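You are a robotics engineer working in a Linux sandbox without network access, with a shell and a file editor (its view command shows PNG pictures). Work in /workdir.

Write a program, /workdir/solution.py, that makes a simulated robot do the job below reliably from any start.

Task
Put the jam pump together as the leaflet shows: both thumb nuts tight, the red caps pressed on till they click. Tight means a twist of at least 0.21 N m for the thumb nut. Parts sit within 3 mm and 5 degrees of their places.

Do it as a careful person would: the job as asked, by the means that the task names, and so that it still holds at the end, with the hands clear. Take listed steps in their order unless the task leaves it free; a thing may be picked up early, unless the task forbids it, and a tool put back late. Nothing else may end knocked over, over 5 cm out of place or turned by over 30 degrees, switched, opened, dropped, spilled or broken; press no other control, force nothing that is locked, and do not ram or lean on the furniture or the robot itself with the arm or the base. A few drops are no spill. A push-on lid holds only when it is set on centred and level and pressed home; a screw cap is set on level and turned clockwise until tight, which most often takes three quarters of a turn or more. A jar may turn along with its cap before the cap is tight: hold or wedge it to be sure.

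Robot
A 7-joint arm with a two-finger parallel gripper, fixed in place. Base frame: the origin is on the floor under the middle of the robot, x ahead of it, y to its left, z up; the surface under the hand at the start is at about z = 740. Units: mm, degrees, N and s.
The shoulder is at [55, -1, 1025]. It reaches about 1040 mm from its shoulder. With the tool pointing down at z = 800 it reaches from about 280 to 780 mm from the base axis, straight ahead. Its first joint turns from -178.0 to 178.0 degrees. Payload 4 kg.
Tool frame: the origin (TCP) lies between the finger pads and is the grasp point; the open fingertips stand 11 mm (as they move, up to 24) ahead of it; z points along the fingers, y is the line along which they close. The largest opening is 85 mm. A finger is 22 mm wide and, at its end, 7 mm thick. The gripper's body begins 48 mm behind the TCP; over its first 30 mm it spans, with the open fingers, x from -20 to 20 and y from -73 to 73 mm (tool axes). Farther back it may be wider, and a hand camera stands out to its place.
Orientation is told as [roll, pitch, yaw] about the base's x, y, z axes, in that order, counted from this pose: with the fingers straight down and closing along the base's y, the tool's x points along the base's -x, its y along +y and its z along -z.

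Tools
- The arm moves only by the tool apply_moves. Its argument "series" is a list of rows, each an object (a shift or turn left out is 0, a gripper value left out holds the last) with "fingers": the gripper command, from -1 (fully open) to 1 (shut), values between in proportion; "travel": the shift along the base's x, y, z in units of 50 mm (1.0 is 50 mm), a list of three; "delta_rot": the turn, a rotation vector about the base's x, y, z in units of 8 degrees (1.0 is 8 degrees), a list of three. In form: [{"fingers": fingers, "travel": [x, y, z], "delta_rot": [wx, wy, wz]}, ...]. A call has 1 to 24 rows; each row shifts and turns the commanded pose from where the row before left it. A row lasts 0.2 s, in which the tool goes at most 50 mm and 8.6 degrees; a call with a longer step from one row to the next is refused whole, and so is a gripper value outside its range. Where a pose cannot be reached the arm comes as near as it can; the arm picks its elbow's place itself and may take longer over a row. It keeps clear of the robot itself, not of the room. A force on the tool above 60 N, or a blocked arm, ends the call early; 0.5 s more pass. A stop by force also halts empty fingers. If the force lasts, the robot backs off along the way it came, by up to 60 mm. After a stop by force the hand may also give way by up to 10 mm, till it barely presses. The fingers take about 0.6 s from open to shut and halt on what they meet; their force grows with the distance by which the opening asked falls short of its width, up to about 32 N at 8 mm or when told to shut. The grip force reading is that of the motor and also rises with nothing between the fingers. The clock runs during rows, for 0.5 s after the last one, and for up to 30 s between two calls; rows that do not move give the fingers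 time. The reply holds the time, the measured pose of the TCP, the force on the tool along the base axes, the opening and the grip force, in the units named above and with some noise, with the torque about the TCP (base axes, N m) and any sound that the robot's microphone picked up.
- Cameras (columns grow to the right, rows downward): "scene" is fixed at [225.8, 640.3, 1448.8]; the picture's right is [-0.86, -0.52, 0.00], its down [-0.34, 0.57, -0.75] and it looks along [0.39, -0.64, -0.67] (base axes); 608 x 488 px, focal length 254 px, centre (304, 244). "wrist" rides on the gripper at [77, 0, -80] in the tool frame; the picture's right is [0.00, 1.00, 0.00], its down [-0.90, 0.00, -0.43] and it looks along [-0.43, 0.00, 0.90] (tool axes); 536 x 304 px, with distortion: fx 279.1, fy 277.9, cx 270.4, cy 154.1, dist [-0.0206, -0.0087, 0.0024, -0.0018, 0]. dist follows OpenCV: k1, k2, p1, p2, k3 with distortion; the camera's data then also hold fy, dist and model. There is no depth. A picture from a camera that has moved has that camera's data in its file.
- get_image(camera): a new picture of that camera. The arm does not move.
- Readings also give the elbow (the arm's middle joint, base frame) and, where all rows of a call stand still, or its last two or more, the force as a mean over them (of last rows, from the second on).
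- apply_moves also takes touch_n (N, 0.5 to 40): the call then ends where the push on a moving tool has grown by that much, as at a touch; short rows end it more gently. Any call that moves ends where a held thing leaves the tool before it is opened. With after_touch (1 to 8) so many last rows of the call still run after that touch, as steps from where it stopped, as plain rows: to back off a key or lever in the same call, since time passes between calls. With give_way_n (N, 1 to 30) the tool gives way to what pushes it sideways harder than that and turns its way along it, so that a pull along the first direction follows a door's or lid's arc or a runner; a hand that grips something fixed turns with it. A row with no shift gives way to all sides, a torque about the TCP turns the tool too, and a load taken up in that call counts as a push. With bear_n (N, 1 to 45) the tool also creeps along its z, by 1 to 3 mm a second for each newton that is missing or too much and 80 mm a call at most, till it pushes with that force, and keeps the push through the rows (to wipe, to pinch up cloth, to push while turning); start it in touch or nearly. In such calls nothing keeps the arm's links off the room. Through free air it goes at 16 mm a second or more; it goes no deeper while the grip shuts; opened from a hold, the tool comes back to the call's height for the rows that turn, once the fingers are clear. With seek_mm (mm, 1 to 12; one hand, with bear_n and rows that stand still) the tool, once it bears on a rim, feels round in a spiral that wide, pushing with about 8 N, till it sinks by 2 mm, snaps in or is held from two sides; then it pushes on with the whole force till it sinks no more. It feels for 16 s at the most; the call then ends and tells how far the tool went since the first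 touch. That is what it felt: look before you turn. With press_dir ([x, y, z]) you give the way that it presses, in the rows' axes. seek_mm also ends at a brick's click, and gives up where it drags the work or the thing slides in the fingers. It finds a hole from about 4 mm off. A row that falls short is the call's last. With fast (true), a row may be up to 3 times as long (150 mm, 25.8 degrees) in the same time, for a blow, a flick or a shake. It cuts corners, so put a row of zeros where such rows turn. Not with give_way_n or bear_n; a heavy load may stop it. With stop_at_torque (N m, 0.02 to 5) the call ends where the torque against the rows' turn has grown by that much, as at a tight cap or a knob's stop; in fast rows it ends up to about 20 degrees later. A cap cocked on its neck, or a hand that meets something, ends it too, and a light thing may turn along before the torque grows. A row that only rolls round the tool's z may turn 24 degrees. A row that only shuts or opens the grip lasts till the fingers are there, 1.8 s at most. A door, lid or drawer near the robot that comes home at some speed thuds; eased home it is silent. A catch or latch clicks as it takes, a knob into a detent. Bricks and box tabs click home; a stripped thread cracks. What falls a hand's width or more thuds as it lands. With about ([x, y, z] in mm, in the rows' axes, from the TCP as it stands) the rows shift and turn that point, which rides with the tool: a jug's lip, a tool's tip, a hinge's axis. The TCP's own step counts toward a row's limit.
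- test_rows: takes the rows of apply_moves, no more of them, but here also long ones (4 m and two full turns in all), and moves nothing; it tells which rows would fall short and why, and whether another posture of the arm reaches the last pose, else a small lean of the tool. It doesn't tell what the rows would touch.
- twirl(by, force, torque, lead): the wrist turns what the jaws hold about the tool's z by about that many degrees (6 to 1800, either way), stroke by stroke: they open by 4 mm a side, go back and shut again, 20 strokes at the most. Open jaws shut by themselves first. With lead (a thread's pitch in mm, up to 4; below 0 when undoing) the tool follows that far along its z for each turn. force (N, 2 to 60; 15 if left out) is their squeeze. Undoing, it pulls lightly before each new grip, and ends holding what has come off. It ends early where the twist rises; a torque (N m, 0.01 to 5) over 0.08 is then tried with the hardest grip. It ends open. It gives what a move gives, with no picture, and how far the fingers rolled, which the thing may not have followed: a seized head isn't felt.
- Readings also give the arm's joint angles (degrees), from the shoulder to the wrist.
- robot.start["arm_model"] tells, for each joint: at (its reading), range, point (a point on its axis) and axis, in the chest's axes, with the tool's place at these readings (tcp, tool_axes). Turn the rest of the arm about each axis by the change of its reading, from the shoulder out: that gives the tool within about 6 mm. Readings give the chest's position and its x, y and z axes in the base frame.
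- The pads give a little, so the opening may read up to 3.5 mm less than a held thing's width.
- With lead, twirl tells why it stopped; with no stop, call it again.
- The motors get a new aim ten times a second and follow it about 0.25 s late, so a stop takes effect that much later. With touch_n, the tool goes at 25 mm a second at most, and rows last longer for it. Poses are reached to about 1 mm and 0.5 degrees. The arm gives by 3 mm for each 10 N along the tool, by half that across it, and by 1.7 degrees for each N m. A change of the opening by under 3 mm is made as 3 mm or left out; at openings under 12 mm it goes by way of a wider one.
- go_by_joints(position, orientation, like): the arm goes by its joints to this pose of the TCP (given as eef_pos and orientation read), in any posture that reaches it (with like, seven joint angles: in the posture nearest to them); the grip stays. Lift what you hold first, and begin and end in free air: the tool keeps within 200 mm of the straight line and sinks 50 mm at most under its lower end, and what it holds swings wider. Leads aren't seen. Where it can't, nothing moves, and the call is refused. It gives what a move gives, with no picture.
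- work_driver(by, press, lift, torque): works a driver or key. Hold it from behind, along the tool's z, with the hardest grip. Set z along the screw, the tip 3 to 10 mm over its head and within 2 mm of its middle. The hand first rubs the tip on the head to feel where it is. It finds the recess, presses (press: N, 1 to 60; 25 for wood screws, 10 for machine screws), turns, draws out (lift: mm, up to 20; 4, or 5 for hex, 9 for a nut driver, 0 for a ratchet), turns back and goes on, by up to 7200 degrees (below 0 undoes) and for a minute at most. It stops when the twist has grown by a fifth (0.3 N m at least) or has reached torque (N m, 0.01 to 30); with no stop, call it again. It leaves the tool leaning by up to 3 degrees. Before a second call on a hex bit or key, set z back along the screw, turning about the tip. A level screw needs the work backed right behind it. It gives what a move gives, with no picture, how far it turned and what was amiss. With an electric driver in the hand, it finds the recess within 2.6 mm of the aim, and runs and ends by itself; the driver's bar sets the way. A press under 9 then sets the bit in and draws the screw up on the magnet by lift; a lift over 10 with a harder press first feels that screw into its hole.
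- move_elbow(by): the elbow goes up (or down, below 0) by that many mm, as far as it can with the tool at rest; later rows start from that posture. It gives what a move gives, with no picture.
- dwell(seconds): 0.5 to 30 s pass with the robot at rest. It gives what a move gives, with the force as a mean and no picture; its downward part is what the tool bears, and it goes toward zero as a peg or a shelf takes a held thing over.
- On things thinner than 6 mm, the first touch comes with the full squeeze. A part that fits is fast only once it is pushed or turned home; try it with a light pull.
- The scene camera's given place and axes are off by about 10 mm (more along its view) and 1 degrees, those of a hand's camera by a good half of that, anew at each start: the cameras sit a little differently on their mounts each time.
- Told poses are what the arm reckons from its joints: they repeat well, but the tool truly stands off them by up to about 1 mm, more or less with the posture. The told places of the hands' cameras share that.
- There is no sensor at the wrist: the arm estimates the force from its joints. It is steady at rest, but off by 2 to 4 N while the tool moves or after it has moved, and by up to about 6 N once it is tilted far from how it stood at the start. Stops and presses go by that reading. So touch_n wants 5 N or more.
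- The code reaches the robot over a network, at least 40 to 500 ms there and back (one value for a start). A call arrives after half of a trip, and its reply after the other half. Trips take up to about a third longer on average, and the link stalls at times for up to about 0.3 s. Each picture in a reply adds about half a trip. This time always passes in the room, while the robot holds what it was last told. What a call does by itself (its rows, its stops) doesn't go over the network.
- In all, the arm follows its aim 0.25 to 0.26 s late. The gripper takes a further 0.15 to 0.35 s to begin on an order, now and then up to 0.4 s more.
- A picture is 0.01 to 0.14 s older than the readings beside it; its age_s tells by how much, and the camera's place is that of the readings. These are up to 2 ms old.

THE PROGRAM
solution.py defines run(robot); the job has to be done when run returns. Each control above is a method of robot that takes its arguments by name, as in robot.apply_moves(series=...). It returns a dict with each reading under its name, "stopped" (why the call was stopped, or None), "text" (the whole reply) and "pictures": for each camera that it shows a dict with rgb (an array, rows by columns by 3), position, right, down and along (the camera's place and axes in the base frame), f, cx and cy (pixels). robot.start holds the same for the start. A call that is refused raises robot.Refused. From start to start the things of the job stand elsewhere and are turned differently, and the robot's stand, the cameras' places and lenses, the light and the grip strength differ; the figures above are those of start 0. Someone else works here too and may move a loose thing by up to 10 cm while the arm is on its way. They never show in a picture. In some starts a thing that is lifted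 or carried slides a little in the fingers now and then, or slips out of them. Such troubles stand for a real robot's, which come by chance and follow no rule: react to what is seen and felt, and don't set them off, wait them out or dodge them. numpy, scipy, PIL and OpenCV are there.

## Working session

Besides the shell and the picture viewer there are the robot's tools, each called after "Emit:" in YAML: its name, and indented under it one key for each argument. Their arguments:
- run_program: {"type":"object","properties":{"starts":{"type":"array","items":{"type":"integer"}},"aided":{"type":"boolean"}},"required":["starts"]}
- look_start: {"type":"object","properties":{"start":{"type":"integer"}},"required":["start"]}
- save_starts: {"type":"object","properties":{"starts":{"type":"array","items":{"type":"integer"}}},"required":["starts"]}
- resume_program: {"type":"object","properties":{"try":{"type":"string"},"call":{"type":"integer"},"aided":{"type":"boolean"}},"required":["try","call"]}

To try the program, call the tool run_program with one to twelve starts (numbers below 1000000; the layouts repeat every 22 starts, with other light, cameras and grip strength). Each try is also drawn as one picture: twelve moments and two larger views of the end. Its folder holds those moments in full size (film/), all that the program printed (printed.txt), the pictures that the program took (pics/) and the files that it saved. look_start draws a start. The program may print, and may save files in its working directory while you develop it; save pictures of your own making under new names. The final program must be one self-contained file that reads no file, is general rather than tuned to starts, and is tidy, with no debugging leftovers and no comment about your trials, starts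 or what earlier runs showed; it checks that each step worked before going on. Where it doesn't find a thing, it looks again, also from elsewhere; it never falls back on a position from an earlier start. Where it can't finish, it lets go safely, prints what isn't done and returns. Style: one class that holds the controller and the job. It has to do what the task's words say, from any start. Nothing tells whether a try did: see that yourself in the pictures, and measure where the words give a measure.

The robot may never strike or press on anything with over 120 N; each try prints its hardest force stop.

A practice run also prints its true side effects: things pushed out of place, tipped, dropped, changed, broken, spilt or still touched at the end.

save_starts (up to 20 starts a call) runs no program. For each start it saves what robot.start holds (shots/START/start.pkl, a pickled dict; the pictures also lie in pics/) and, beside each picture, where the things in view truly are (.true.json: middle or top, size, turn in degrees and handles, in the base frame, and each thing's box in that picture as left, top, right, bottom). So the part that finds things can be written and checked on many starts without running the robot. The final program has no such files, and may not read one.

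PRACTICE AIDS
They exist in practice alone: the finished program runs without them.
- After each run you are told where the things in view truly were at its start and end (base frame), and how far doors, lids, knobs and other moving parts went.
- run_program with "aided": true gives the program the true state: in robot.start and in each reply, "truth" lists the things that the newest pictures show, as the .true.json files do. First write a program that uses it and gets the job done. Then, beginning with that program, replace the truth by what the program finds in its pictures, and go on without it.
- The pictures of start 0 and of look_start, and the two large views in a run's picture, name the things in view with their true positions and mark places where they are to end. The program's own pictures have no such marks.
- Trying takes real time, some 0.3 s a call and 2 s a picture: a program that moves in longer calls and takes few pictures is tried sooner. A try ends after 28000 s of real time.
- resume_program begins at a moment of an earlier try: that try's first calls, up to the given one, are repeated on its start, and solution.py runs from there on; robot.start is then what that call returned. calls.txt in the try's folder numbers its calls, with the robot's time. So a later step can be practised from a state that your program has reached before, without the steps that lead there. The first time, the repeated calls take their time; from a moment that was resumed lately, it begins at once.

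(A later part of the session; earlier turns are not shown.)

```bash
cd /workdir; cat src/70_job.py
```

```text
    # ------------------------------------------------------------ the job

    def insert(self, part, step, slot, plan):
        """Lines the held part up over its place and slides it in, trying a little to each side if it catches."""
        guide = min((thing for thing in self.of_kind(step.guide) if thing.fitted or thing is self.body),
                    key=lambda thing: norm(thing.T[:2, 3] - slot[:2, 3]))
        along = 0 if is_round(guide) else to_local(self.body.T, slot[:3, 3])[0]
        goal = plan.goal
        for offset in [0 * X] + [turn(Z, 130 * i) @ slot[:3, 0] * (1.2 + 0.3 * i) for i in range(3)]:
            view = self.carry(part, shifted(goal, Z * (step.entry + 14)))
            seen = new_thing(guide.kind, guide.T)
            fit(seen, [view], self.all_but(guide), freedom((0.3 * X, 0.3 * Y), (0.05 * Z,)), (2.5, 1.5, 1.5))
            goal = pose(np.r_[to_world(seen.T, X * along)[:2], goal[2, 3]], goal[:3, :3])
            above = shifted(goal, offset + Z * (step.entry + 4)) @ inv(part.grip)
            depth = step.entry + 4 - plan.drop
            if not self.reachable([above])[0] or self.hand_room([shifted(above, -Z * depth)], self.gap)[0] < -2.5:
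                raise RuntimeError("the part has shifted too far in the fingers")
            self.settle(above, part.grip[:3, 3], degrees=2 if is_round(part) else 0.25)
            start = self.aim
            if self.ease(shifted(start, -Z * depth)) < 1.8:
                self.let_go()
                part.T = pose(np.r_[goal[:2, 3], slot[2, 3] + THREAD * (part.kind == "thumb nut")], slot[:3, :3])
                part.level, part.tries = True, 0
                return
            self.ease(start, push=18)
        raise RuntimeError("the part does not go in")

    def screw(self, nut, degrees):
        """Turns a nut down its stud by so many degrees. Tells whether it got tight before that, which
        three strokes in a row have to show, since the arm's estimate of the twist is rough.
        """
        width, stroke = width_of(nut.kind), degrees / np.ceil(degrees / 280)
        grasp = pose(nut.T[:3, 3] + Z * (8 + fingertip(width)), FINGERS_DOWN)
        grasp = grasp @ pose(R=turn(Z, self.posture(grasp[None])[0][0, 6] - stroke / 2))
        self.opening = width + 11
        self.travel(shifted(grasp, Z * 30))
        self.settle(shifted(grasp, Z * 16))
        if self.advance(-Z * 16) > 2.5:
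            self.back_off()
            raise RuntimeError("the fingers do not get round the nut")
        refusals = 0
        for _ in range(24):
            self.set_opening(0)
            twist = float(np.clip(0.012 * self.reply["gripper_force"], TIGHT + 0.05, 2 * TIGHT))
            by, pace = (60, 8) if refusals else (min(stroke, degrees), 20)
            rolled = self.roll(by, PITCH, pace, stop_at_torque=twist)
            refusals = refusals + 1 if self.reply["stopped"] else 0
            degrees -= rolled
            nut.T = shifted(nut.T, -Z * rolled * PITCH / 360)
            self.set_opening(width + 11)
            if refusals == 3 or degrees < 5 and not refusals:
                break
            self.roll(-rolled)
        self.back_off()
        return refusals == 3

    def run_down(self, nut, slot):
        """Turns a nut until it is felt to stand just over the clamp plate."""
        for _ in range(4):
            height = self.feel(to_world(slot, Z * nut.height), THREAD + 4)
            nut.T[2, 3] = slot[2, 3] + height
            if -3 < height < 1.4:
                return
            if height > 0:
                self.screw(nut, (min(height, THREAD) - 0.8) / PITCH * 360)
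        raise RuntimeError("the nut does not run down its stud")

    def tighten_nuts(self):
        """Tightens the nuts in turn, since one alone would lever the clamp plate up. Tells whether both are tight."""
        nuts = sorted(self.of_kind("thumb nut"), key=lambda nut: norm(nut.T[:3, 3] - self.tool[:3, 3]))
        tight = []
        while len(tight) < 8 and tight[-3:] != [True] * 3:
            nut = nuts[len(tight) % 2]
            nut.T[2, 3] = top_of(self.of_kind("clamp plate")[0]) + 0.5
            tight.append(self.screw(nut, 270 if tight else 150))
        return all(tight[-3:])

    def press(self, cap):
        """Presses on a cap with the shut fingers until it has clicked and is firmly home."""
        self.opening = 0
        above = self.pointing_down_at(to_world(cap.T, Z * (cap.height + 7)), 0)
        self.travel(shifted(above, Z * 15))
        self.settle(above, mm=1)
        self.advance(-Z * 12, push=6, mm=1.5)
        for _ in range(10):
            self.move(shifted(self.aim, -Z * 2.5), mm=1.3, rest=2)
            if self.force[2] > (24 if self.clicked else 38):
                break
        self.back_off(50)
        if not self.clicked:
            raise RuntimeError("the cap did not click")

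    def sits_at(self, part, slot):
        """Whether a part, as last seen, is in its place; a nut may be anywhere on its thread."""
        tilt = angle(part.T[:3, 2], Z)
        tilt = min(tilt, 180 - tilt) if len(part.shape) == 1 else tilt
        miss = middle_of(part) - to_world(slot, Z * part.height / 2)
        miss[2] -= np.clip(miss[2], 0, THREAD * (part.kind == "thumb nut"))
        return norm(miss) < 3 and tilt < 1.5 + 220 / part.span

    def check(self, part, slot):
        """Looks whether a part that was just fitted is in its place."""
        views, others = [self.look(), *self.look_closely(part, 1)], self.all_but(part)
        evidences = [evidence(view, part.kind, others, self.table) for view in views]
        best = max(refined(part, evidences, others, (bottom_of(part),)), key=lambda candidate: candidate.quality)
        part.quality = best.quality
        if best.quality < 0.5 * CLEARLY[part.kind] or not self.sits_at(best, slot):
            raise RuntimeError("the part is not seen in its place")
        part.T = best.T

    def too_near(self, part):
        """Whether a loose part is in the way of the growing pump, or would be shut in by it."""
        pump = new_thing("pump", self.body.T, [box(230, 56, 44, 150), box(130, 28, 44, 180)])
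        room = distance_to(pump.shape, to_local(pump.T, to_world(part.T, hull_of(part.kind)))).min()
        self.things.append(pump)
        shut_in = room < 70 and part.kind in ("thumb nut", "yoke bar", "rod cap") and not self.plan_detour(part)
        self.things.pop()
        return room < 2 or shut_in

    def clear_round_pump(self):
        """Moves one part that is too near the body to a free spot. Tells whether there was none."""
        for part in list(self.things):
            if part.kind in CLEARLY and not part.lost and part.tries < 2 and self.too_near(part):
                part.lost = not self.inspect(part)
                if not part.lost:
                    self.move_aside(part)
                return False
        return True

    def attempt(self, step, slot):
        """Takes a part one move nearer to its place. Tells whether it is there now."""
        part = self.locate(step.kind)
        if not self.sits_at(part, slot):
            plan = self.plan(part, slot @ spins_of(step.kind), step.drops, step.entry)
            if not plan:
                self.move_aside(part)
                return False
            self.pick(part, plan)
            self.insert(part, step, slot, plan)
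        self.check(part, slot)
        if step.kind == "thumb nut":
            self.run_down(part, slot)
        if step.kind == "rod cap":
            self.press(part)
        part.fitted = True
        return True

    def persist(self, kind, action):
        """Repeats an action until it tells that it is done."""
        for _ in range(12):
            if self.reply["t"] > TIME_LIMIT:
                break
            try:
                if self.held:
                    self.put_away()
                self.straighten_arm()
                if action():
                    return
            except RuntimeError as trouble:
                print(f"{kind}: {trouble}")
        raise RuntimeError(f"a {kind} could not be fitted")

    def withdraw(self):
        """Lets go of anything that is held and takes the hand well away from the pump."""
        try:
            if self.held:
                self.put_away()
            self.travel(self.raised(self.aim, self.table + 330))
        except RuntimeError as trouble:
            print(f"The hand could not withdraw: {trouble}")

    def run(self):
        undone = [(step, x) for step in STEPS for x in step.places]
        try:
            self.survey()
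            self.persist("loose part", self.clear_round_pump)
            while undone:
                (step, x), self.clicked = undone[0], False
                self.persist(step.kind, lambda: self.attempt(step, self.body.T @ pose((x, 0, step.z))))
                if step.kind == "thumb nut" and x == step.places[-1]:
                    self.persist(step.kind, self.tighten_nuts)
                undone.pop(0)
        except (RuntimeError, LookupError) as trouble:
            print(f"Stopped: {trouble}. Not done: {', '.join(step.kind for step, _ in undone)}.")
        else:
            print("The jam pump is together, the nuts are tight and the caps have clicked.")
        self.withdraw()


def run(robot):
    JamPumpJob(robot).run()
```

```bash
cd /workdir; cat src/50_survey.py
```

```text
    # ------------------------------------------------------------ looking

    def look(self):
        """Takes a picture with the hand camera."""
        picture = self.command("get_image", camera="wrist")["pictures"]["wrist"]
        self.tool = pose(self.tool[:3, 3], camera_pose(picture)[:3, :3] @ self.told_mount[:3, :3].T)
        view = new_view(picture, self.tool @ self.mount)
        self.balance = table_balance(view.rgb) if self.balance is None else self.balance
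        view.rgb *= self.balance
        view.tool, view.fingers = self.tool, [new_thing("fingers", self.tool, finger_shape(self.gap))]
        return view

    def look_at(self, target, distance, side=0.0, lean=0.0):
        self.travel(self.viewpoint(np.asarray(target, float), distance, side, lean))
        return self.look()

    def find_station(self):
        """Finds the blue seat plate; its frame, with y away from the robot, tells where the kit is."""
        picture = self.robot.start["pictures"]["scene"]
        scene = new_view(picture, camera_pose(picture))
        scene.rgb *= table_balance(scene.rgb)
        blue = sorted(patches(scene, colour_mask(scene, "blue"), self.table + 24, 5), key=lambda p: -p.area)
        arms = [p.middle - self.shoulder for p in blue if 30 < p.width < 110 and p.length < 300]
        hints = [heading(arm) for arm in arms if 350 < norm(arm[:2]) < 850][:1]
        for bearing in hints + [heading(self.tool[:3, 3] - self.shoulder), 0, -45, -90, 45, 90]:
            R = turn(Z, bearing) @ turn(Y, -30) @ turn(Z, 180) @ FINGERS_DOWN
            self.go_by_joints(pose(np.r_[self.shoulder[:2], self.table + 360] + turn(Z, bearing) @ X * 480, R))
            self.set_opening(0)
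            self.balance = None
            view = self.look()
            for patch in patches(view, colour_mask(view, "blue"), self.table + 24):
                if 200 < patch.length < 260 and 42 < patch.width < 75:
                    R = turn(Z, patch.heading)
                    R = R if R[:, 1] @ (patch.middle - self.shoulder) > 0 else turn(Z, 180) @ R
                    self.station = pose(np.r_[patch.middle[:2], self.table], R)
                    return view
        raise RuntimeError("the pump kit was not found")

    def calibrate(self, things, views, reaches=(5, 5, 4, 3, 3, 2, 1.5), height_spread=2.0, pads=True):
        """Fits the camera's mount, the table's height and the places of things on it to the pictures.
        Once the mount is roughly known, the shut pads in the pictures pin it down near the TCP.
        """
        spread = np.r_[6, 6, 6, np.radians((0.7, 0.7, 0.7)), height_spread, np.tile((20, 20, 0.2), len(things))]
        for reach in reaches:
            stiffness, pull = np.diag(spread ** -2.0), np.zeros(len(spread))
            for view in views:
                for i, thing in enumerate(things + [new_thing("shut pads", view.tool)] * pads):
                    points, offsets, weights, gains = match_edges(view, thing, self.things, reach)
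                    J, own = np.zeros((len(points), len(spread))), gains @ view.T[:3, :3]
                    J[:, :6] = np.c_[-own, -np.cross(to_local(view.T, points), own)]
                    if i < len(things):
                        spins = np.cross(points - thing.T[:3, 3], gains)[:, 2]
                        J[:, 6], J[:, 7 + 3 * i:10 + 3 * i] = gains[:, 2], np.c_[gains[:, :2], spins]
                    stiffness, pull = stiffness + J.T @ (J * weights[:, None]), pull + J.T @ (weights * offsets)
            step = np.linalg.solve(stiffness, pull)
            self.mount, self.table = self.mount @ nudged(np.eye(4), step[:6]), self.table + step[6]
            for thing, (x, y, spin) in zip(things, step[7:].reshape(-1, 3)):
                thing.T = nudged(thing.T, np.array([x, y, step[6], 0, 0, spin]))
            for view in views:
                view.T = view.tool @ self.mount

    def find_fixture(self, kind, views, near, reach, R=np.eye(3)):
        """Finds a thing that stands on the table about in line with the kit, within reach of a place in it."""
        evidences = [evidence(view, kind, self.things, self.table) for view in views]
        shifts, found = grid(reach, 5), []
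        for spin in np.arange(-21, 22, 3):
            thing = new_thing(kind, self.station @ pose((*near, 0), turn(Z, spin) @ R))
            quality = support(thing, evidences, shifts, sharp=False)
            thing.T, thing.quality = shifted(thing.T, shifts[quality.argmax()]), quality.max()
            found.append(thing)
        thing = max(found, key=lambda t: t.quality)
        fit(thing, views, self.things, ON_LEVEL)
        self.things.append(thing)
        return thing

    def read_kit(self, views):
        seat = new_thing("seat plate", self.station @ pose(Z * 14))
        self.things = [seat]
        self.calibrate([seat], views, (26, 18, 12, 8, 6, 4, 3, 2), pads=False)
        self.station = pose(np.r_[seat.T[:2, 3], self.table], seat.T[:3, :3])
        self.body = self.find_fixture("body", views[::2], (0, -100), 90)
        self.station = self.body.T @ pose(Y * 100)
        self.rack = self.find_fixture("rack", views[::2], (-250, -60), 130)
        self.calibrate([seat, self.rack, self.body], views)
        self.station = self.body.T @ pose(Y * 100)
        self.find_fixture("mat", views[:4], (250, -60), 130)
        self.find_fixture("rest", views[::2], (0, 45), 90)
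        leaflet = self.find_fixture("leaflet", views, (0, 155), 110, turn(X, 64))
        self.things[-1] = new_thing("leaflet stand", leaflet.T)
        self.things += [new_thing("next station", self.station), new_thing("wall", self.station)]

    def overview(self):
        """Pictures of the whole station from above."""
        self.opening, views = 0, []
        for across, away, tilt in OVERVIEWS:
            R = self.station[:3, :3] @ turn(Z, 90) @ turn(Y, -tilt) @ turn(Z, 180) @ FINGERS_DOWN
            self.travel(self.raised(pose(to_world(self.station, (across, away, 400)) - R @ self.mount[:3, 3], R), 0))
            views.append(self.look())
        return views

    def feel(self, point, leeway=7.0):
        """Touches a surface with the shut fingers. Gives how far it lies above a point."""
        self.opening = 0
        self.travel(self.pointing_down_at(point + Z * leeway, 0))
        left = self.advance(-Z * (leeway + 7), push=5, mm=2)
        height = self.tool[2, 3] - fingertip(0) - point[2]
        self.back_off(20)
        if left < 1.5:
            raise RuntimeError("nothing is felt where it should be")
        return height

    def feel_height(self, views):
        """Touches the top of the pump body and calibrates the camera again with the height that was felt."""
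        error = self.feel(to_world(self.body.T, (25, 0, 46)))
        if abs(error) < 4:
            self.table += error
            for thing in self.things:
                thing.T = shifted(thing.T, Z * error)
            self.calibrate([*self.of_kind("seat plate"), self.rack, self.body], views, (2, 1.5, 1.5), 1e-3)
            self.station = self.body.T @ pose(Y * 100)

    def survey(self):
        """Finds the kit, calibrates the camera on it and finds the loose parts."""
        views = [self.find_station()]
        self.things = [new_thing("leaflet", self.station @ pose(Y * 150, turn(X, 50))),
                       new_thing("kit", self.station, [box(1000, 600, 0, 140)]), new_thing("wall", self.station)]
        views += self.overview()
        for across, side, lean in ((-80, 180, 25), (0, 90, 15), (30, 0, 25)):
            target = to_world(self.station, (across, -30, 30))
            views.append(self.look_at(target, 295, heading(self.station[:3, 0]) + side, lean))
        self.read_kit(views)
        self.feel_height(views)
        self.find_parts(views)

    def relief(self, known):
        """A function that gives the height of the known things, or of the table, under shifted points."""
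        top = SimpleNamespace(T=self.station @ pose(Z * 1e5, FINGERS_DOWN), f=np.full(2, 5e4),
                              c=np.array([320, 260]), size=np.array([640, 520]))
        rays, depth, _ = render(top, known, self.table)
        heights = top.T[2, 3] + rays[..., 2] * depth

        def under(points, shifts):
            cells = [np.round(project(top, at)).astype(int) @ (1, top.size[0]) for at in (points, points[0] + shifts)]
            return heights.take(cells[0] - cells[0][0] + cells[1][:, None], mode="clip")
        return under

    def search(self, kind, views, wanted, known, near=None, reach=None):
        """Looks in the pictures for parts of a kind, everywhere or near a place. Gives the best ones first."""
        evidences = [evidence(view, kind, known, self.table) for view in views]
        under, span = self.relief(known), new_thing(kind, None).span
        if near is None:
            cues = np.vstack([e.cues for e in evidences])
            cues = cues[(np.abs(to_local(self.station, cues) - (0, -90, 0)) < (470, 340, 200)).all(1)]
            places = crowds(cues, 0.45 * span + 6, 6 + 2 * wanted if kind in COLOURS else int(4000 / span))
        else:
            places = [near]
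        reach, found = reach or 0.35 * span + 14, []
        for stage, turns in enumerate(attitudes(kind)):
            pool = [g for place in places for g in guesses(kind, turns, place, reach, evidences, under)]
            floors = (self.table, self.table + BOARD) if stage < 2 else ()
            for _ in range(wanted + 2 if near is None else 1):
                if pool:
                    first = max(pool, key=lambda g: g.quality)
                    group = sorted((g for g in pool if overlap(g, first)), key=lambda g: -g.quality)
                    pool = [g for g in pool if not overlap(g, first)]
                    for guess in group[:4 if near is None else 8]:
                        found += refined(guess, evidences, known, floors)
            found.sort(key=lambda part: -part.quality)
            found = [part for i, part in enumerate(found) if not any(overlap(part, other) for other in found[:i])]
            clear = [part for part in found if part.quality > CLEARLY[kind] + 0.1]
            if near is None and len(clear) >= wanted:
                break
            if near is None and stage == 1:
                places = [p for p in places if all(norm((p - middle_of(part))[:2]) > 0.7 * span for part in clear)][:6]
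        return found

    def of_kind(self, kind):
        return [thing for thing in self.things if thing.kind == kind]

    def all_but(self, part):
        return [thing for thing in self.things if thing is not part]

    def find_parts(self, views):
        self.things += [new_thing("piston", self.rack.T @ pose((x, CUP_ROW, BOARD))) for x in CUPS]
        on_rest = to_world(self.of_kind("rest")[0].T, (0, 44, 19))
        self.things += self.search("clamp plate", views, 1, self.things, on_rest, 20)[:1]
        for kind, count in (("yoke bar", 1), ("check valve", 3), ("rod cap", 3), ("thumb nut", 2), ("cylinder", 3)):
            for part in self.search(kind, views, count, self.things)[:count + 3]:
                if len(self.of_kind(kind)) < count and part.quality > 0:
                    self.things.append(part)
                    if part.quality < CLEARLY[kind] + 0.12 and not self.inspect(part):
                        self.things.pop()

    def look_closely(self, part, count=2):
        """Pictures of a part from sides that are far apart and from which little hides it.
        A part with a bore that lies on its side is looked at from its ends.
        """
        place = middle_of(part)
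        points = to_world(part.T, hull_of(part.kind))
        sides = heading(self.shoulder - place) + np.arange(0, 360, 30)
        lying = part.kind in BORES and abs(part.T[2, 2]) < 0.6
        lean = 42 if lying else 28
        ways = np.array([turn(Z, side) @ turn(Y, lean) @ Z for side in sides])
        merit = np.array([unhidden(place + 200 * way, points, self.all_but(part)).mean() for way in ways])
        merit += 1.5 * lying * np.abs(ways @ part.T[:3, 2]) - np.abs(np.abs(wrap(sides - sides[0])) - 60) / 600
        views = []
        for _ in range(count):
            apart = np.abs(wrap(sides - heading((self.tool @ self.mount)[:3, 3] - place)))
            best = np.argmax(merit + np.minimum(apart, 110) / 150 if len(views) == count - 1 else merit - apart / 1500)
            views.append(self.look_at(place, 150 + 0.55 * part.span, sides[best], lean))
        return views

    def inspect(self, part):
        """Looks at a part from close by and fits it anew. Tells whether it is there."""
        views, others = self.look_closely(part), self.all_but(part)
        evidences = [evidence(view, part.kind, others, self.table) for view in views]
        found = self.search(part.kind, views, 1, others, middle_of(part), 22)
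        found += refined(part, evidences, others, (bottom_of(part),) if part.level else ())
        clear = [candidate for candidate in found if candidate.quality > CLEARLY[part.kind]]
        if clear:
            best = max(clear, key=lambda seen: seen.quality - 0.007 * norm(middle_of(seen) - middle_of(part)))
            part.T, part.level, part.quality = best.T, best.level, best.quality
        return bool(clear)

    def follow_rack(self):
        """Finds the rack anew and takes the pistons in it along. Tells whether it was found."""
        place, things = middle_of(self.rack), self.things
        views = [self.look_at(place, 340, heading(self.shoulder - place) + side, 20) for side in (-70, 70)]
        riders = [self.rack] + [piston for piston in self.of_kind("piston") if not piston.fitted]
        self.things = [thing for thing in things if all(thing is not rider for rider in riders)]
        seen = self.find_fixture("rack", views, to_local(self.station, place)[:2], 110)
        self.things, change = things, seen.T @ inv(self.rack.T)
        for rider in riders if seen.quality > 0.7 else ():
            rider.T = change @ rider.T
        return seen.quality > 0.7

    def wider_looks(self, place):
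        """Sets of pictures that show ever more: round a place, the whole station, and all of it from lower down."""
        self.opening = 0
        inward = heading(self.shoulder - place)
        yield [self.look_at(np.r_[place[:2], self.table + 20], 330, inward + side, 20) for side in (-90, 0, 90)]
        yield self.overview()
        spots = [(u, v, 20) for v, way in ((-250, 1), (-90, -1), (70, 1)) for u in range(-300 * way, 301 * way, 150 * way)]
        yield [self.look_at(to_world(self.station, spot), 270, inward + 120 * i, 12) for i, spot in enumerate(spots)]

    def locate(self, kind):
        """A loose part of this kind, just seen from close by. Where one has gone, it is searched for."""
        loose = [part for part in self.of_kind(kind) if not part.fitted]
        place = middle_of(self.body)
        if loose:
            part = min(loose, key=lambda p: norm(middle_of(p) - self.tool[:3, 3]) + 300 * max(p.tries - 1, 0) * (not p.lost))
            if not part.lost and (self.inspect(part) or kind == "piston" and self.follow_rack() and self.inspect(part)):
                return part
            self.things, place = self.all_but(part), middle_of(part)
        for views in self.wider_looks(place):
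            for part in self.search(kind, views, 1, self.things)[:3]:
                self.things.append(part)
                if part.quality > 0 and self.inspect(part):
                    return part
                self.things.pop()
        raise LookupError(f"no {kind} can be found")
```

```bash
cd /workdir; cat src/30_image.py
```

```text
# ---------------------------------------------------------------- things and pictures

def new_thing(kind, T, shape=None):
    """A solid at the pose T. While it is held, grip is its pose in the tool frame."""
    shape = shape or SHAPES[kind]
    height = max(p.z1 for p in shape)
    return SimpleNamespace(kind=kind, T=T, shape=shape, height=height, radius=bounding_radius(shape),
                           span=np.hypot(height, 2 * max(p.hx for p in shape)), quality=0.0, level=True,
                           fitted=False, lost=False, tries=0, grip=None)


def middle_of(thing):
    return to_world(thing.T, Z * thing.height / 2)


def bottom_of(part):
    return to_world(part.T, hull_of(part.kind))[:, 2].min()


def top_of(thing):
    return thing.T[2, 3] + max(thing.T[2, 2], 0) * thing.height + norm(thing.T[2, :2]) * thing.radius


def camera_pose(picture):
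    axes = np.column_stack([picture["right"], picture["down"], picture["along"]])
    return pose(picture["position"], Rotation.from_matrix(axes).as_matrix())


def new_view(picture, T):
    """A picture freed of its distortion, with the camera's pose T."""
    f, c = np.array([picture["f"], picture.get("fy", picture["f"])]), np.array([picture["cx"], picture["cy"]])
    rgb = np.asarray(picture["rgb"], np.float32)
    if "dist" in picture:
        K = np.array([[f[0], 0, c[0]], [0, f[1], c[1]], [0, 0, 1]])
        maps = cv2.initUndistortRectifyMap(K, np.array(picture["dist"]), None, K, rgb.shape[1::-1], cv2.CV_32FC1)
        rgb = np.clip(cv2.remap(rgb, *maps, cv2.INTER_CUBIC, borderMode=cv2.BORDER_REPLICATE), 0, 255)
    return SimpleNamespace(rgb=rgb, T=T, f=f, c=c, size=np.array(rgb.shape[1::-1]), tool=None, fingers=[], cache={})


def project(view, points):
    q = to_local(view.T, points)
    return q[..., :2] / np.maximum(q[..., 2:], 1.0) * view.f + view.c


def rays_of(view, pixels):
    flat = (np.asarray(pixels, float) - view.c) / view.f
    return unit(np.concatenate([flat, np.ones(flat.shape[:-1] + (1,))], -1) @ view.T[:3, :3].T)


def on_level(view, pixels, z):
    """Where the rays through pixels meet the level z."""
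    rays, eye = rays_of(view, pixels), view.T[:3, 3]
    return eye + rays * (z - eye[2]) / np.minimum(rays[..., 2:], -0.05)


def colour_mask(view, colour):
    """Where a picture that is balanced on the table has this colour."""
    if colour not in view.cache:
        rgb = cv2.GaussianBlur(view.rgb, (0, 0), 0.7) + 4
        chroma = -np.diff(np.log(rgb), axis=2)
        if colour == "black":
            mask = (rgb.mean(2) < 0.5 * np.percentile(rgb, 65)) & (norm(chroma, axis=2) < 0.27)
        else:
            hue, spread = HUES[colour]
            mask = (np.abs(wrap(heading(chroma) - hue)) < spread) & (norm(chroma, axis=2) > 0.24)
        view.cache[colour] = mask.astype(np.uint8)
    return view.cache[colour]


def table_balance(rgb):
    """Gains that turn the table, which fills most of the picture, into a middle grey."""
    pixels = np.asarray(rgb, np.float32).reshape(-1, 3)
    low, high = np.percentile(pixels.sum(1), (45, 90))
    return 150 / np.maximum(np.median(pixels[(pixels.sum(1) >= low) & (pixels.sum(1) <= high)], 0), 1)


def patches(view, mask, z, least=12):
    """For each patch of a mask, seen as lying on the level z: its middle, length, width, heading and area."""
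    found = []
    for contour in cv2.findContours(mask, cv2.RETR_EXTERNAL, cv2.CHAIN_APPROX_NONE)[0]:
        if cv2.contourArea(contour) >= least:
            flat = on_level(view, contour[:, 0], z)[:, :2].astype(np.float32)
            middle, (a, b), way = cv2.minAreaRect(flat)
            found.append(SimpleNamespace(middle=np.r_[middle, z], length=max(a, b), width=min(a, b),
                                         heading=way + 90 * (b > a), area=cv2.contourArea(flat)))
    return found


def grown(image, pixels):
    return cv2.dilate(image, cv2.getStructuringElement(cv2.MORPH_ELLIPSE, (2 * pixels + 1,) * 2))


def thin_edges(view):
    """The picture's edges, one pixel wide, as cosine and sine of twice the angle of their normals."""
    if "edges" not in view.cache:
        tone = np.log(cv2.GaussianBlur(view.rgb, (0, 0), 0.8) + 25)
        gx, gy = cv2.Scharr(tone, -1, 1, 0) / 32, cv2.Scharr(tone, -1, 0, 1) / 32
        doubled = np.dstack([(gx * gx - gy * gy).sum(2), 2 * (gx * gy).sum(2)])
        strength, way = np.sqrt(norm(doubled, axis=2)), np.radians(heading(doubled)) / 2
        rows, columns = np.indices(strength.shape, np.float32)
        beside = [cv2.remap(strength, columns + s * np.cos(way), rows + s * np.sin(way), cv2.INTER_LINEAR)
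                  for s in (-1, 1, -3, 3)]
        relief = strength - np.minimum(beside[2], beside[3]) - np.median(strength)
        weight = np.clip((relief - 0.006) / 0.025, 0, 1) * (strength >= np.maximum(beside[0], beside[1]))
        view.cache["edges"] = (unit(doubled) * weight[..., None]).astype(np.float32)
    return view.cache["edges"]


def spread_edges(edges, blur):
    field = cv2.GaussianBlur(edges, (0, 0), blur) * np.float32(2.7 * blur)
    return field / np.maximum(norm(field, axis=2, keepdims=True), 1)


def render(view, things, table):
    """For each pixel: its ray, how far it gets, and the index of the thing that it meets (-1: the table)."""
    eye, rays = view.T[:3, 3], rays_of(view, np.dstack(np.meshgrid(*map(np.arange, view.size))))
    depth = (table - eye[2]) / np.minimum(rays[..., 2], -0.05)
    owner = np.full(depth.shape, -1)
    for index, thing in enumerate(things):
        for p in thing.shape:
            corners = product((p.x - p.hx, p.x + p.hx), (p.y - (p.hy or p.hx), p.y + (p.hy or p.hx)), (p.z0, p.z1))
            pixels = project(view, to_world(thing.T, list(corners)))
            (left, top), (right, bottom) = np.clip([pixels.min(0), pixels.max(0) + 2], 0, view.size).astype(int)
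            window = np.s_[top:bottom, left:right]
            hit = cast([p], to_local(thing.T, eye), rays[window].reshape(-1, 3) @ thing.T[:3, :3])
            hit = hit.reshape(depth[window].shape)
            owner[window][hit < depth[window]] = index
            depth[window] = np.minimum(depth[window], hit)
    return rays, depth, owner


def own_edges(view, thing, step):
    """The edges that a thing does not hide itself: points, pixels, outward normals, kinds and weights."""
    eye = to_local(thing.T, view.T[:3, 3])
    edges = outline(thing.shape, eye, step)
    sight = edges[:, :3] - eye
    edges = edges[cast(thing.shape, eye, unit(sight)) > norm(sight, axis=1) - 0.8]
    points = to_world(thing.T, edges[:, :3])
    pixels = project(view, points)
    along, outward = (project(view, points + 0.1 * edges[:, k:k + 3] @ thing.T[:3, :3].T) - pixels for k in (3, 6))
    normals = unit(along)[:, ::-1] * (1, -1)
    normals[(normals * outward).sum(1) < 0] *= -1
    kinds, lengths = edges[:, 9].astype(int), norm(along, axis=1) * to_local(view.T, points)[:, 2] / (0.1 * view.f[0])
    return points, pixels, normals, kinds, EDGE_WEIGHTS[kinds] * np.clip(1.1 * lengths, 0, 1.2)


def unhidden(eye, points, things):
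    """Which points none of the things hides from the eye."""
    rays, distance, seen = unit(points - eye), norm(points - eye, axis=1), np.ones(len(points), bool)
    for thing in things:
        near = seen & (norm(np.cross(thing.T[:3, 3] - eye, rays), axis=1) < thing.radius)
        if near.any():
            seen[near] = cast(thing.shape, to_local(thing.T, eye), rays[near] @ thing.T[:3, :3]) > distance[near] - 3
    return seen


def in_sight(view, points, others):
    """Which points lie in the picture and are not hidden by other things."""
    pixels = project(view, points)
    return ((pixels > 4) & (pixels < view.size - 5)).all(1) & unhidden(view.T[:3, 3], points, others)


def match_edges(view, thing, others, reach):
    """Looks, up to reach pixels to both sides of each visible edge of a thing, for the edge in the picture.

    Gives the points, their offsets and weights, and by how many pixels a shift of a point moves its edge.
    """
    step = 3 * norm(view.T[:3, 3] - middle_of(thing)) / view.f[0]
    edges = own_edges(view, thing, step)
    hiding = [] if thing.kind == "shut pads" else [other for other in (*view.fingers, *others) if other is not thing]
    seen = in_sight(view, edges[0], hiding)
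    points, pixels, normals, kinds, weights = (column[seen] for column in edges)
    if not seen.any():
        return points, np.zeros(0), np.zeros(0), points
    across = np.arange(-reach - 1.5, reach + 1.6, 0.5)
    lines = (pixels[:, None] + across[:, None] * normals[:, None]).astype(np.float32)
    along = (normals[:, None, ::-1] * (1, -1)).astype(np.float32)
    profile = sum(cv2.remap(view.rgb, lines + s * along, None, cv2.INTER_CUBIC, borderMode=cv2.BORDER_REPLICATE)
                  for s in (-1, 0, 1)) / 3
    rise, across = profile[:, 4:] - profile[:, :-4], across[3:-3]
    slope = norm(rise, axis=2)
    if thing.kind == "cylinder":
        slope[(rise.sum(2) > 0) & np.isin(kinds, (RIM, MOUTH))[:, None]] = 0  # its end is a bright ring
    if thing.kind == "seat plate" and reach > 5:
        slope[rise[..., 0] - rise[..., 2] < 15] = 0  # the blue ends there
    peaks = slope[:, 1:-1] * (slope[:, 1:-1] >= slope[:, 2:]) * (slope[:, 1:-1] > slope[:, :-2])
    best = (np.sqrt(peaks) * np.exp(-0.5 * (across / reach) ** 2)).argmax(1)
    before, peak, after = (slope[np.arange(len(best)), best + k] for k in range(3))
    weights *= np.clip((peak - 8) / 30, 0, 1) * (peaks.max(1) > 0)
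    offsets = (across[best] + 0.25 * (before - after) / np.minimum(before - 2 * peak + after, -1e-3)) * (weights > 0)
    q, scaled = to_local(view.T, points), normals * view.f
    gains = np.c_[scaled, -(scaled * q[:, :2]).sum(1) / q[:, 2]] / q[:, 2:] @ view.T[:3, :3].T
    return points, offsets, weights / (1 + (offsets / (0.35 * reach)) ** 2), gains


def freedom(shifts=(), turns=()):
    """Ways in which a fit may move a thing: vectors as long as the likely shift (mm) or turn (degrees)."""
    return np.array([np.r_[s, 0, 0, 0] for s in shifts] + [np.r_[0, 0, 0, np.radians(t)] for t in turns]).T


ON_LEVEL = freedom((20 * X, 20 * Y), (10 * Z,))
FREE = freedom(20 * np.eye(3), 20 * np.eye(3))


def fit(thing, views, others, ways, reaches=(4, 2.5, 1.5, 1.5), pivot=None):
    """Moves a thing, in the given ways about a pivot, until its edges lie on those in the pictures."""
    frame = pose(middle_of(thing) if pivot is None else pivot)
    start, amounts = inv(frame) @ thing.T, np.zeros(ways.shape[1])
    for reach in reaches:
        centre = frame[:3, 3] + (ways @ amounts)[:3]
        stiffness, pull = np.eye(len(amounts)), -amounts
        for view in views:
            points, offsets, weights, gains = match_edges(view, thing, others, reach)
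            J = np.c_[gains, np.cross(points - centre, gains)] @ ways
            stiffness, pull = stiffness + J.T @ (J * weights[:, None]), pull + J.T @ (weights * offsets)
        amounts = amounts + np.linalg.solve(stiffness, pull)
        thing.T = nudged(frame, ways @ amounts) @ start


def evidence(view, kind, known, table):
    """What a picture says about where a thing of this kind may be, once the known things are taken out."""
    rays, depth, owner = render(view, [*known, *view.fingers], table)
    eye = view.T[:3, 3]
    explained = np.isin(owner, [len(known)] + [i for i, t in enumerate(known) if t.kind in (kind, *OFF_LIMITS)])
    explained = explained.astype(np.uint8)
    coloured = colour_mask(view, COLOURS[kind]) * (1 - grown(explained, 2)) if kind in COLOURS else None
    for thing in known if coloured is None else ():
        points, pixels, *_ = own_edges(view, thing, 1.5 * norm(eye - middle_of(thing)) / view.f[0])
        columns, rows = np.clip(np.round(pixels), 0, view.size - 1).astype(int).T
        seen = grown(depth, 1)[rows, columns] > norm(points - eye, axis=1) - 4
        explained[rows[seen], columns[seen]] = 1
    likely = np.ones_like(explained) if coloured is None else grown(coloured, 3)
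    edges = thin_edges(view) * (likely * (1 - 0.8 * grown(explained, 1)))[..., None].astype(np.float32)
    cue = norm(edges, axis=2) > 0.7 if coloured is None else grown(1 - coloured, 2) == 0
    depth[[0, -1]], depth[:, [0, -1]] = 0, 0
    cue &= depth > 0
    return SimpleNamespace(view=view, depth=depth, doubt=0.6 - 0.35 * likely, cues=eye + rays[cue] * depth[cue, None],
                           rough=spread_edges(edges, 2.0), sharp=spread_edges(edges, 0.9))


def pixels_of(e, points, shifts):
    """For shifted points: their rows and columns in the picture of some evidence, and whether they show there."""
    view = e.view
    q = to_local(view.T, points).astype(np.float32) + (shifts @ view.T[:3, :3]).astype(np.float32)[:, None]
    at = tuple(np.clip(q[..., k] / np.maximum(q[..., 2], 1) * view.f[k] + view.c[k] + 0.5, 0, view.size[k] - 1)
               .astype(int) for k in (1, 0))
    return at, e.depth[at] > np.sqrt(np.einsum("ijk,ijk->ij", q, q)) - 5


def dark_mouth(thing, e, shifts):
    """For each shift of a thing: how clearly its bore, if the camera looks into it, is darker than its end."""
    radius, ends = BORES.get(thing.kind, (0, ()))
    for z in ends:
        facing = unit(to_local(thing.T, e.view.T[:3, 3]) - Z * z)[2] * (1 if z else -1)
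        if facing > 0.15:
            (bore, _), (end, seen) = (pixels_of(e, to_world(thing.T, RING * r + Z * z), shifts)
                                      for r in (0.85 * radius - 1.5, radius + 2))
            contrast = np.log((e.view.rgb[end].sum(2) + 30) / (e.view.rgb[bore].sum(2) + 30))
            return ((np.clip(contrast / 0.4, -1, 1) - 0.5) * seen).mean(1) * min(2.5 * facing, 1)
    return 0


def support(thing, evidences, shifts=np.zeros((1, 3)), sharp=True):
    """For each shift of a thing: how well the pictures bear out its edges; clutter gives about 0."""
    step = max(thing.radius / (25 if sharp else 12), 2 if sharp else 3)
    score, shown = np.zeros((2, len(shifts)))
    for e in evidences:
        points, _, normals, _, weights = own_edges(e.view, thing, step)
        at, seen = pixels_of(e, points, shifts)
        doubled = np.c_[normals[:, 0] ** 2 - normals[:, 1] ** 2, 2 * normals[:, 0] * normals[:, 1]]
        agreement = np.einsum("ijk,jk->ij", (e.sharp if sharp else e.rough)[at], doubled)
        score += ((agreement - e.doubt[at]) * seen) @ weights * step / (3.5 * thing.span)
        score += 0.22 * dark_mouth(thing, e, shifts)
        shown += seen.mean(1)
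    return (score - 0.08) / (shown + 0.4)


def is_round(thing):
    return thing.shape[0].hy is None


def attitudes(kind):
    """The ways in which a part can stand, lie and lean, as three lists."""
    def around(tilts, step, span=360, axis=Y):
        return [turn(Z, way) @ turn(axis, tilt) for tilt in tilts for way in np.arange(0, span, step)]

    if SHAPES[kind][0].hy is not None:
        step = 360 / SHAPES[kind][0].hx
        return around([0], step, 180), around([90], step, 180, X), around((5, 11, 20), step)
    if kind == "cylinder":
        return around([0], 360), around([90], 10, 180), around((14, 30, 45, 60, 75), 15)
    if kind == "piston":
        return around([0], 360), around([96], 8), around((8, 18, 30, 45, 60, 80, 110), 10)
    return around([0], 360), around([180], 360) + around([90], 20), around((22, 45, 68, 112, 135, 158), 30)


def crowds(points, radius, most):
    """The middles of the groups of points that cover most ground."""
    points = points[np.unique(np.round(points[:, :2] / 3), axis=0, return_index=True)[1]]
    middles = []
    while len(points) and len(middles) < most:
        counts = KDTree(points[:, :2]).query_ball_point(points[::3, :2], 0.8 * radius, return_length=True)
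        if counts.max() < 5:
            break
        near = norm(points[:, :2] - points[3 * counts.argmax(), :2], axis=1) < radius
        middles.append(points[near].mean(0))
        points = points[~near]
    return middles


def overlap(part, other):
    """Whether two fits of the same kind are so close that they must be one part."""
    return distance_to(part.shape, to_local(part.T, np.r_[middle_of(other)[:2], middle_of(part)[2]])) < 6


def nearest(evidences, place, reach=20):
    """The few pictures that show a place best."""
    points = place + grid(reach, 0.7 * reach)
    showing = [e for e in evidences if in_sight(e.view, points, e.view.fingers).mean() > 0.4]
    return sorted(showing, key=lambda e: norm(e.view.T[:3, 3] - place))[:4]


def guesses(kind, turns, place, reach, evidences, under):
    """For each turn: where, within reach of a place, a part that rests on the relief is borne out best."""
    evidences = nearest(evidences, place, reach)
    shifts = grid(reach, norm(evidences[0].view.T[:3, 3] - place) / 90) if evidences else None
    for R in turns if evidences else ():
        part = new_thing(kind, pose(R=R))
        part.T[:3, 3] = place - middle_of(part)
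        hull = to_world(part.T, hull_of(kind))
        hull = hull[hull[:, 2] < place[2] + part.height / 4]
        hull -= 2.5 * unit((hull - place) * (1, 1, 0))
        resting = shifts + (under(hull, shifts) - hull[:, 2]).max(1, keepdims=True) * Z
        quality = support(part, evidences, resting, sharp=False)
        part.T, part.quality = shifted(part.T, resting[quality.argmax()]), quality.max()
        yield part


def refined(guess, evidences, known, floors):
    """A guess fitted freely, and fitted as resting level on each floor, which gets the benefit of the doubt."""
    evidences = nearest(evidences, middle_of(guess))
    bottom = bottom_of(guess)
    lifts = {0} | {round(floor - bottom, 1) for floor in floors if abs(floor - bottom) < 10} if floors else set()
    for lift in (None, *lifts):
        part = new_thing(guess.kind, shifted(guess.T, Z * (lift or 0)))
        part.level = lift is not None
        fit(part, [e.view for e in evidences], known, ON_LEVEL if part.level else FREE)
        part.quality = support(part, evidences)[0] + 0.06 * part.level
        yield part
```

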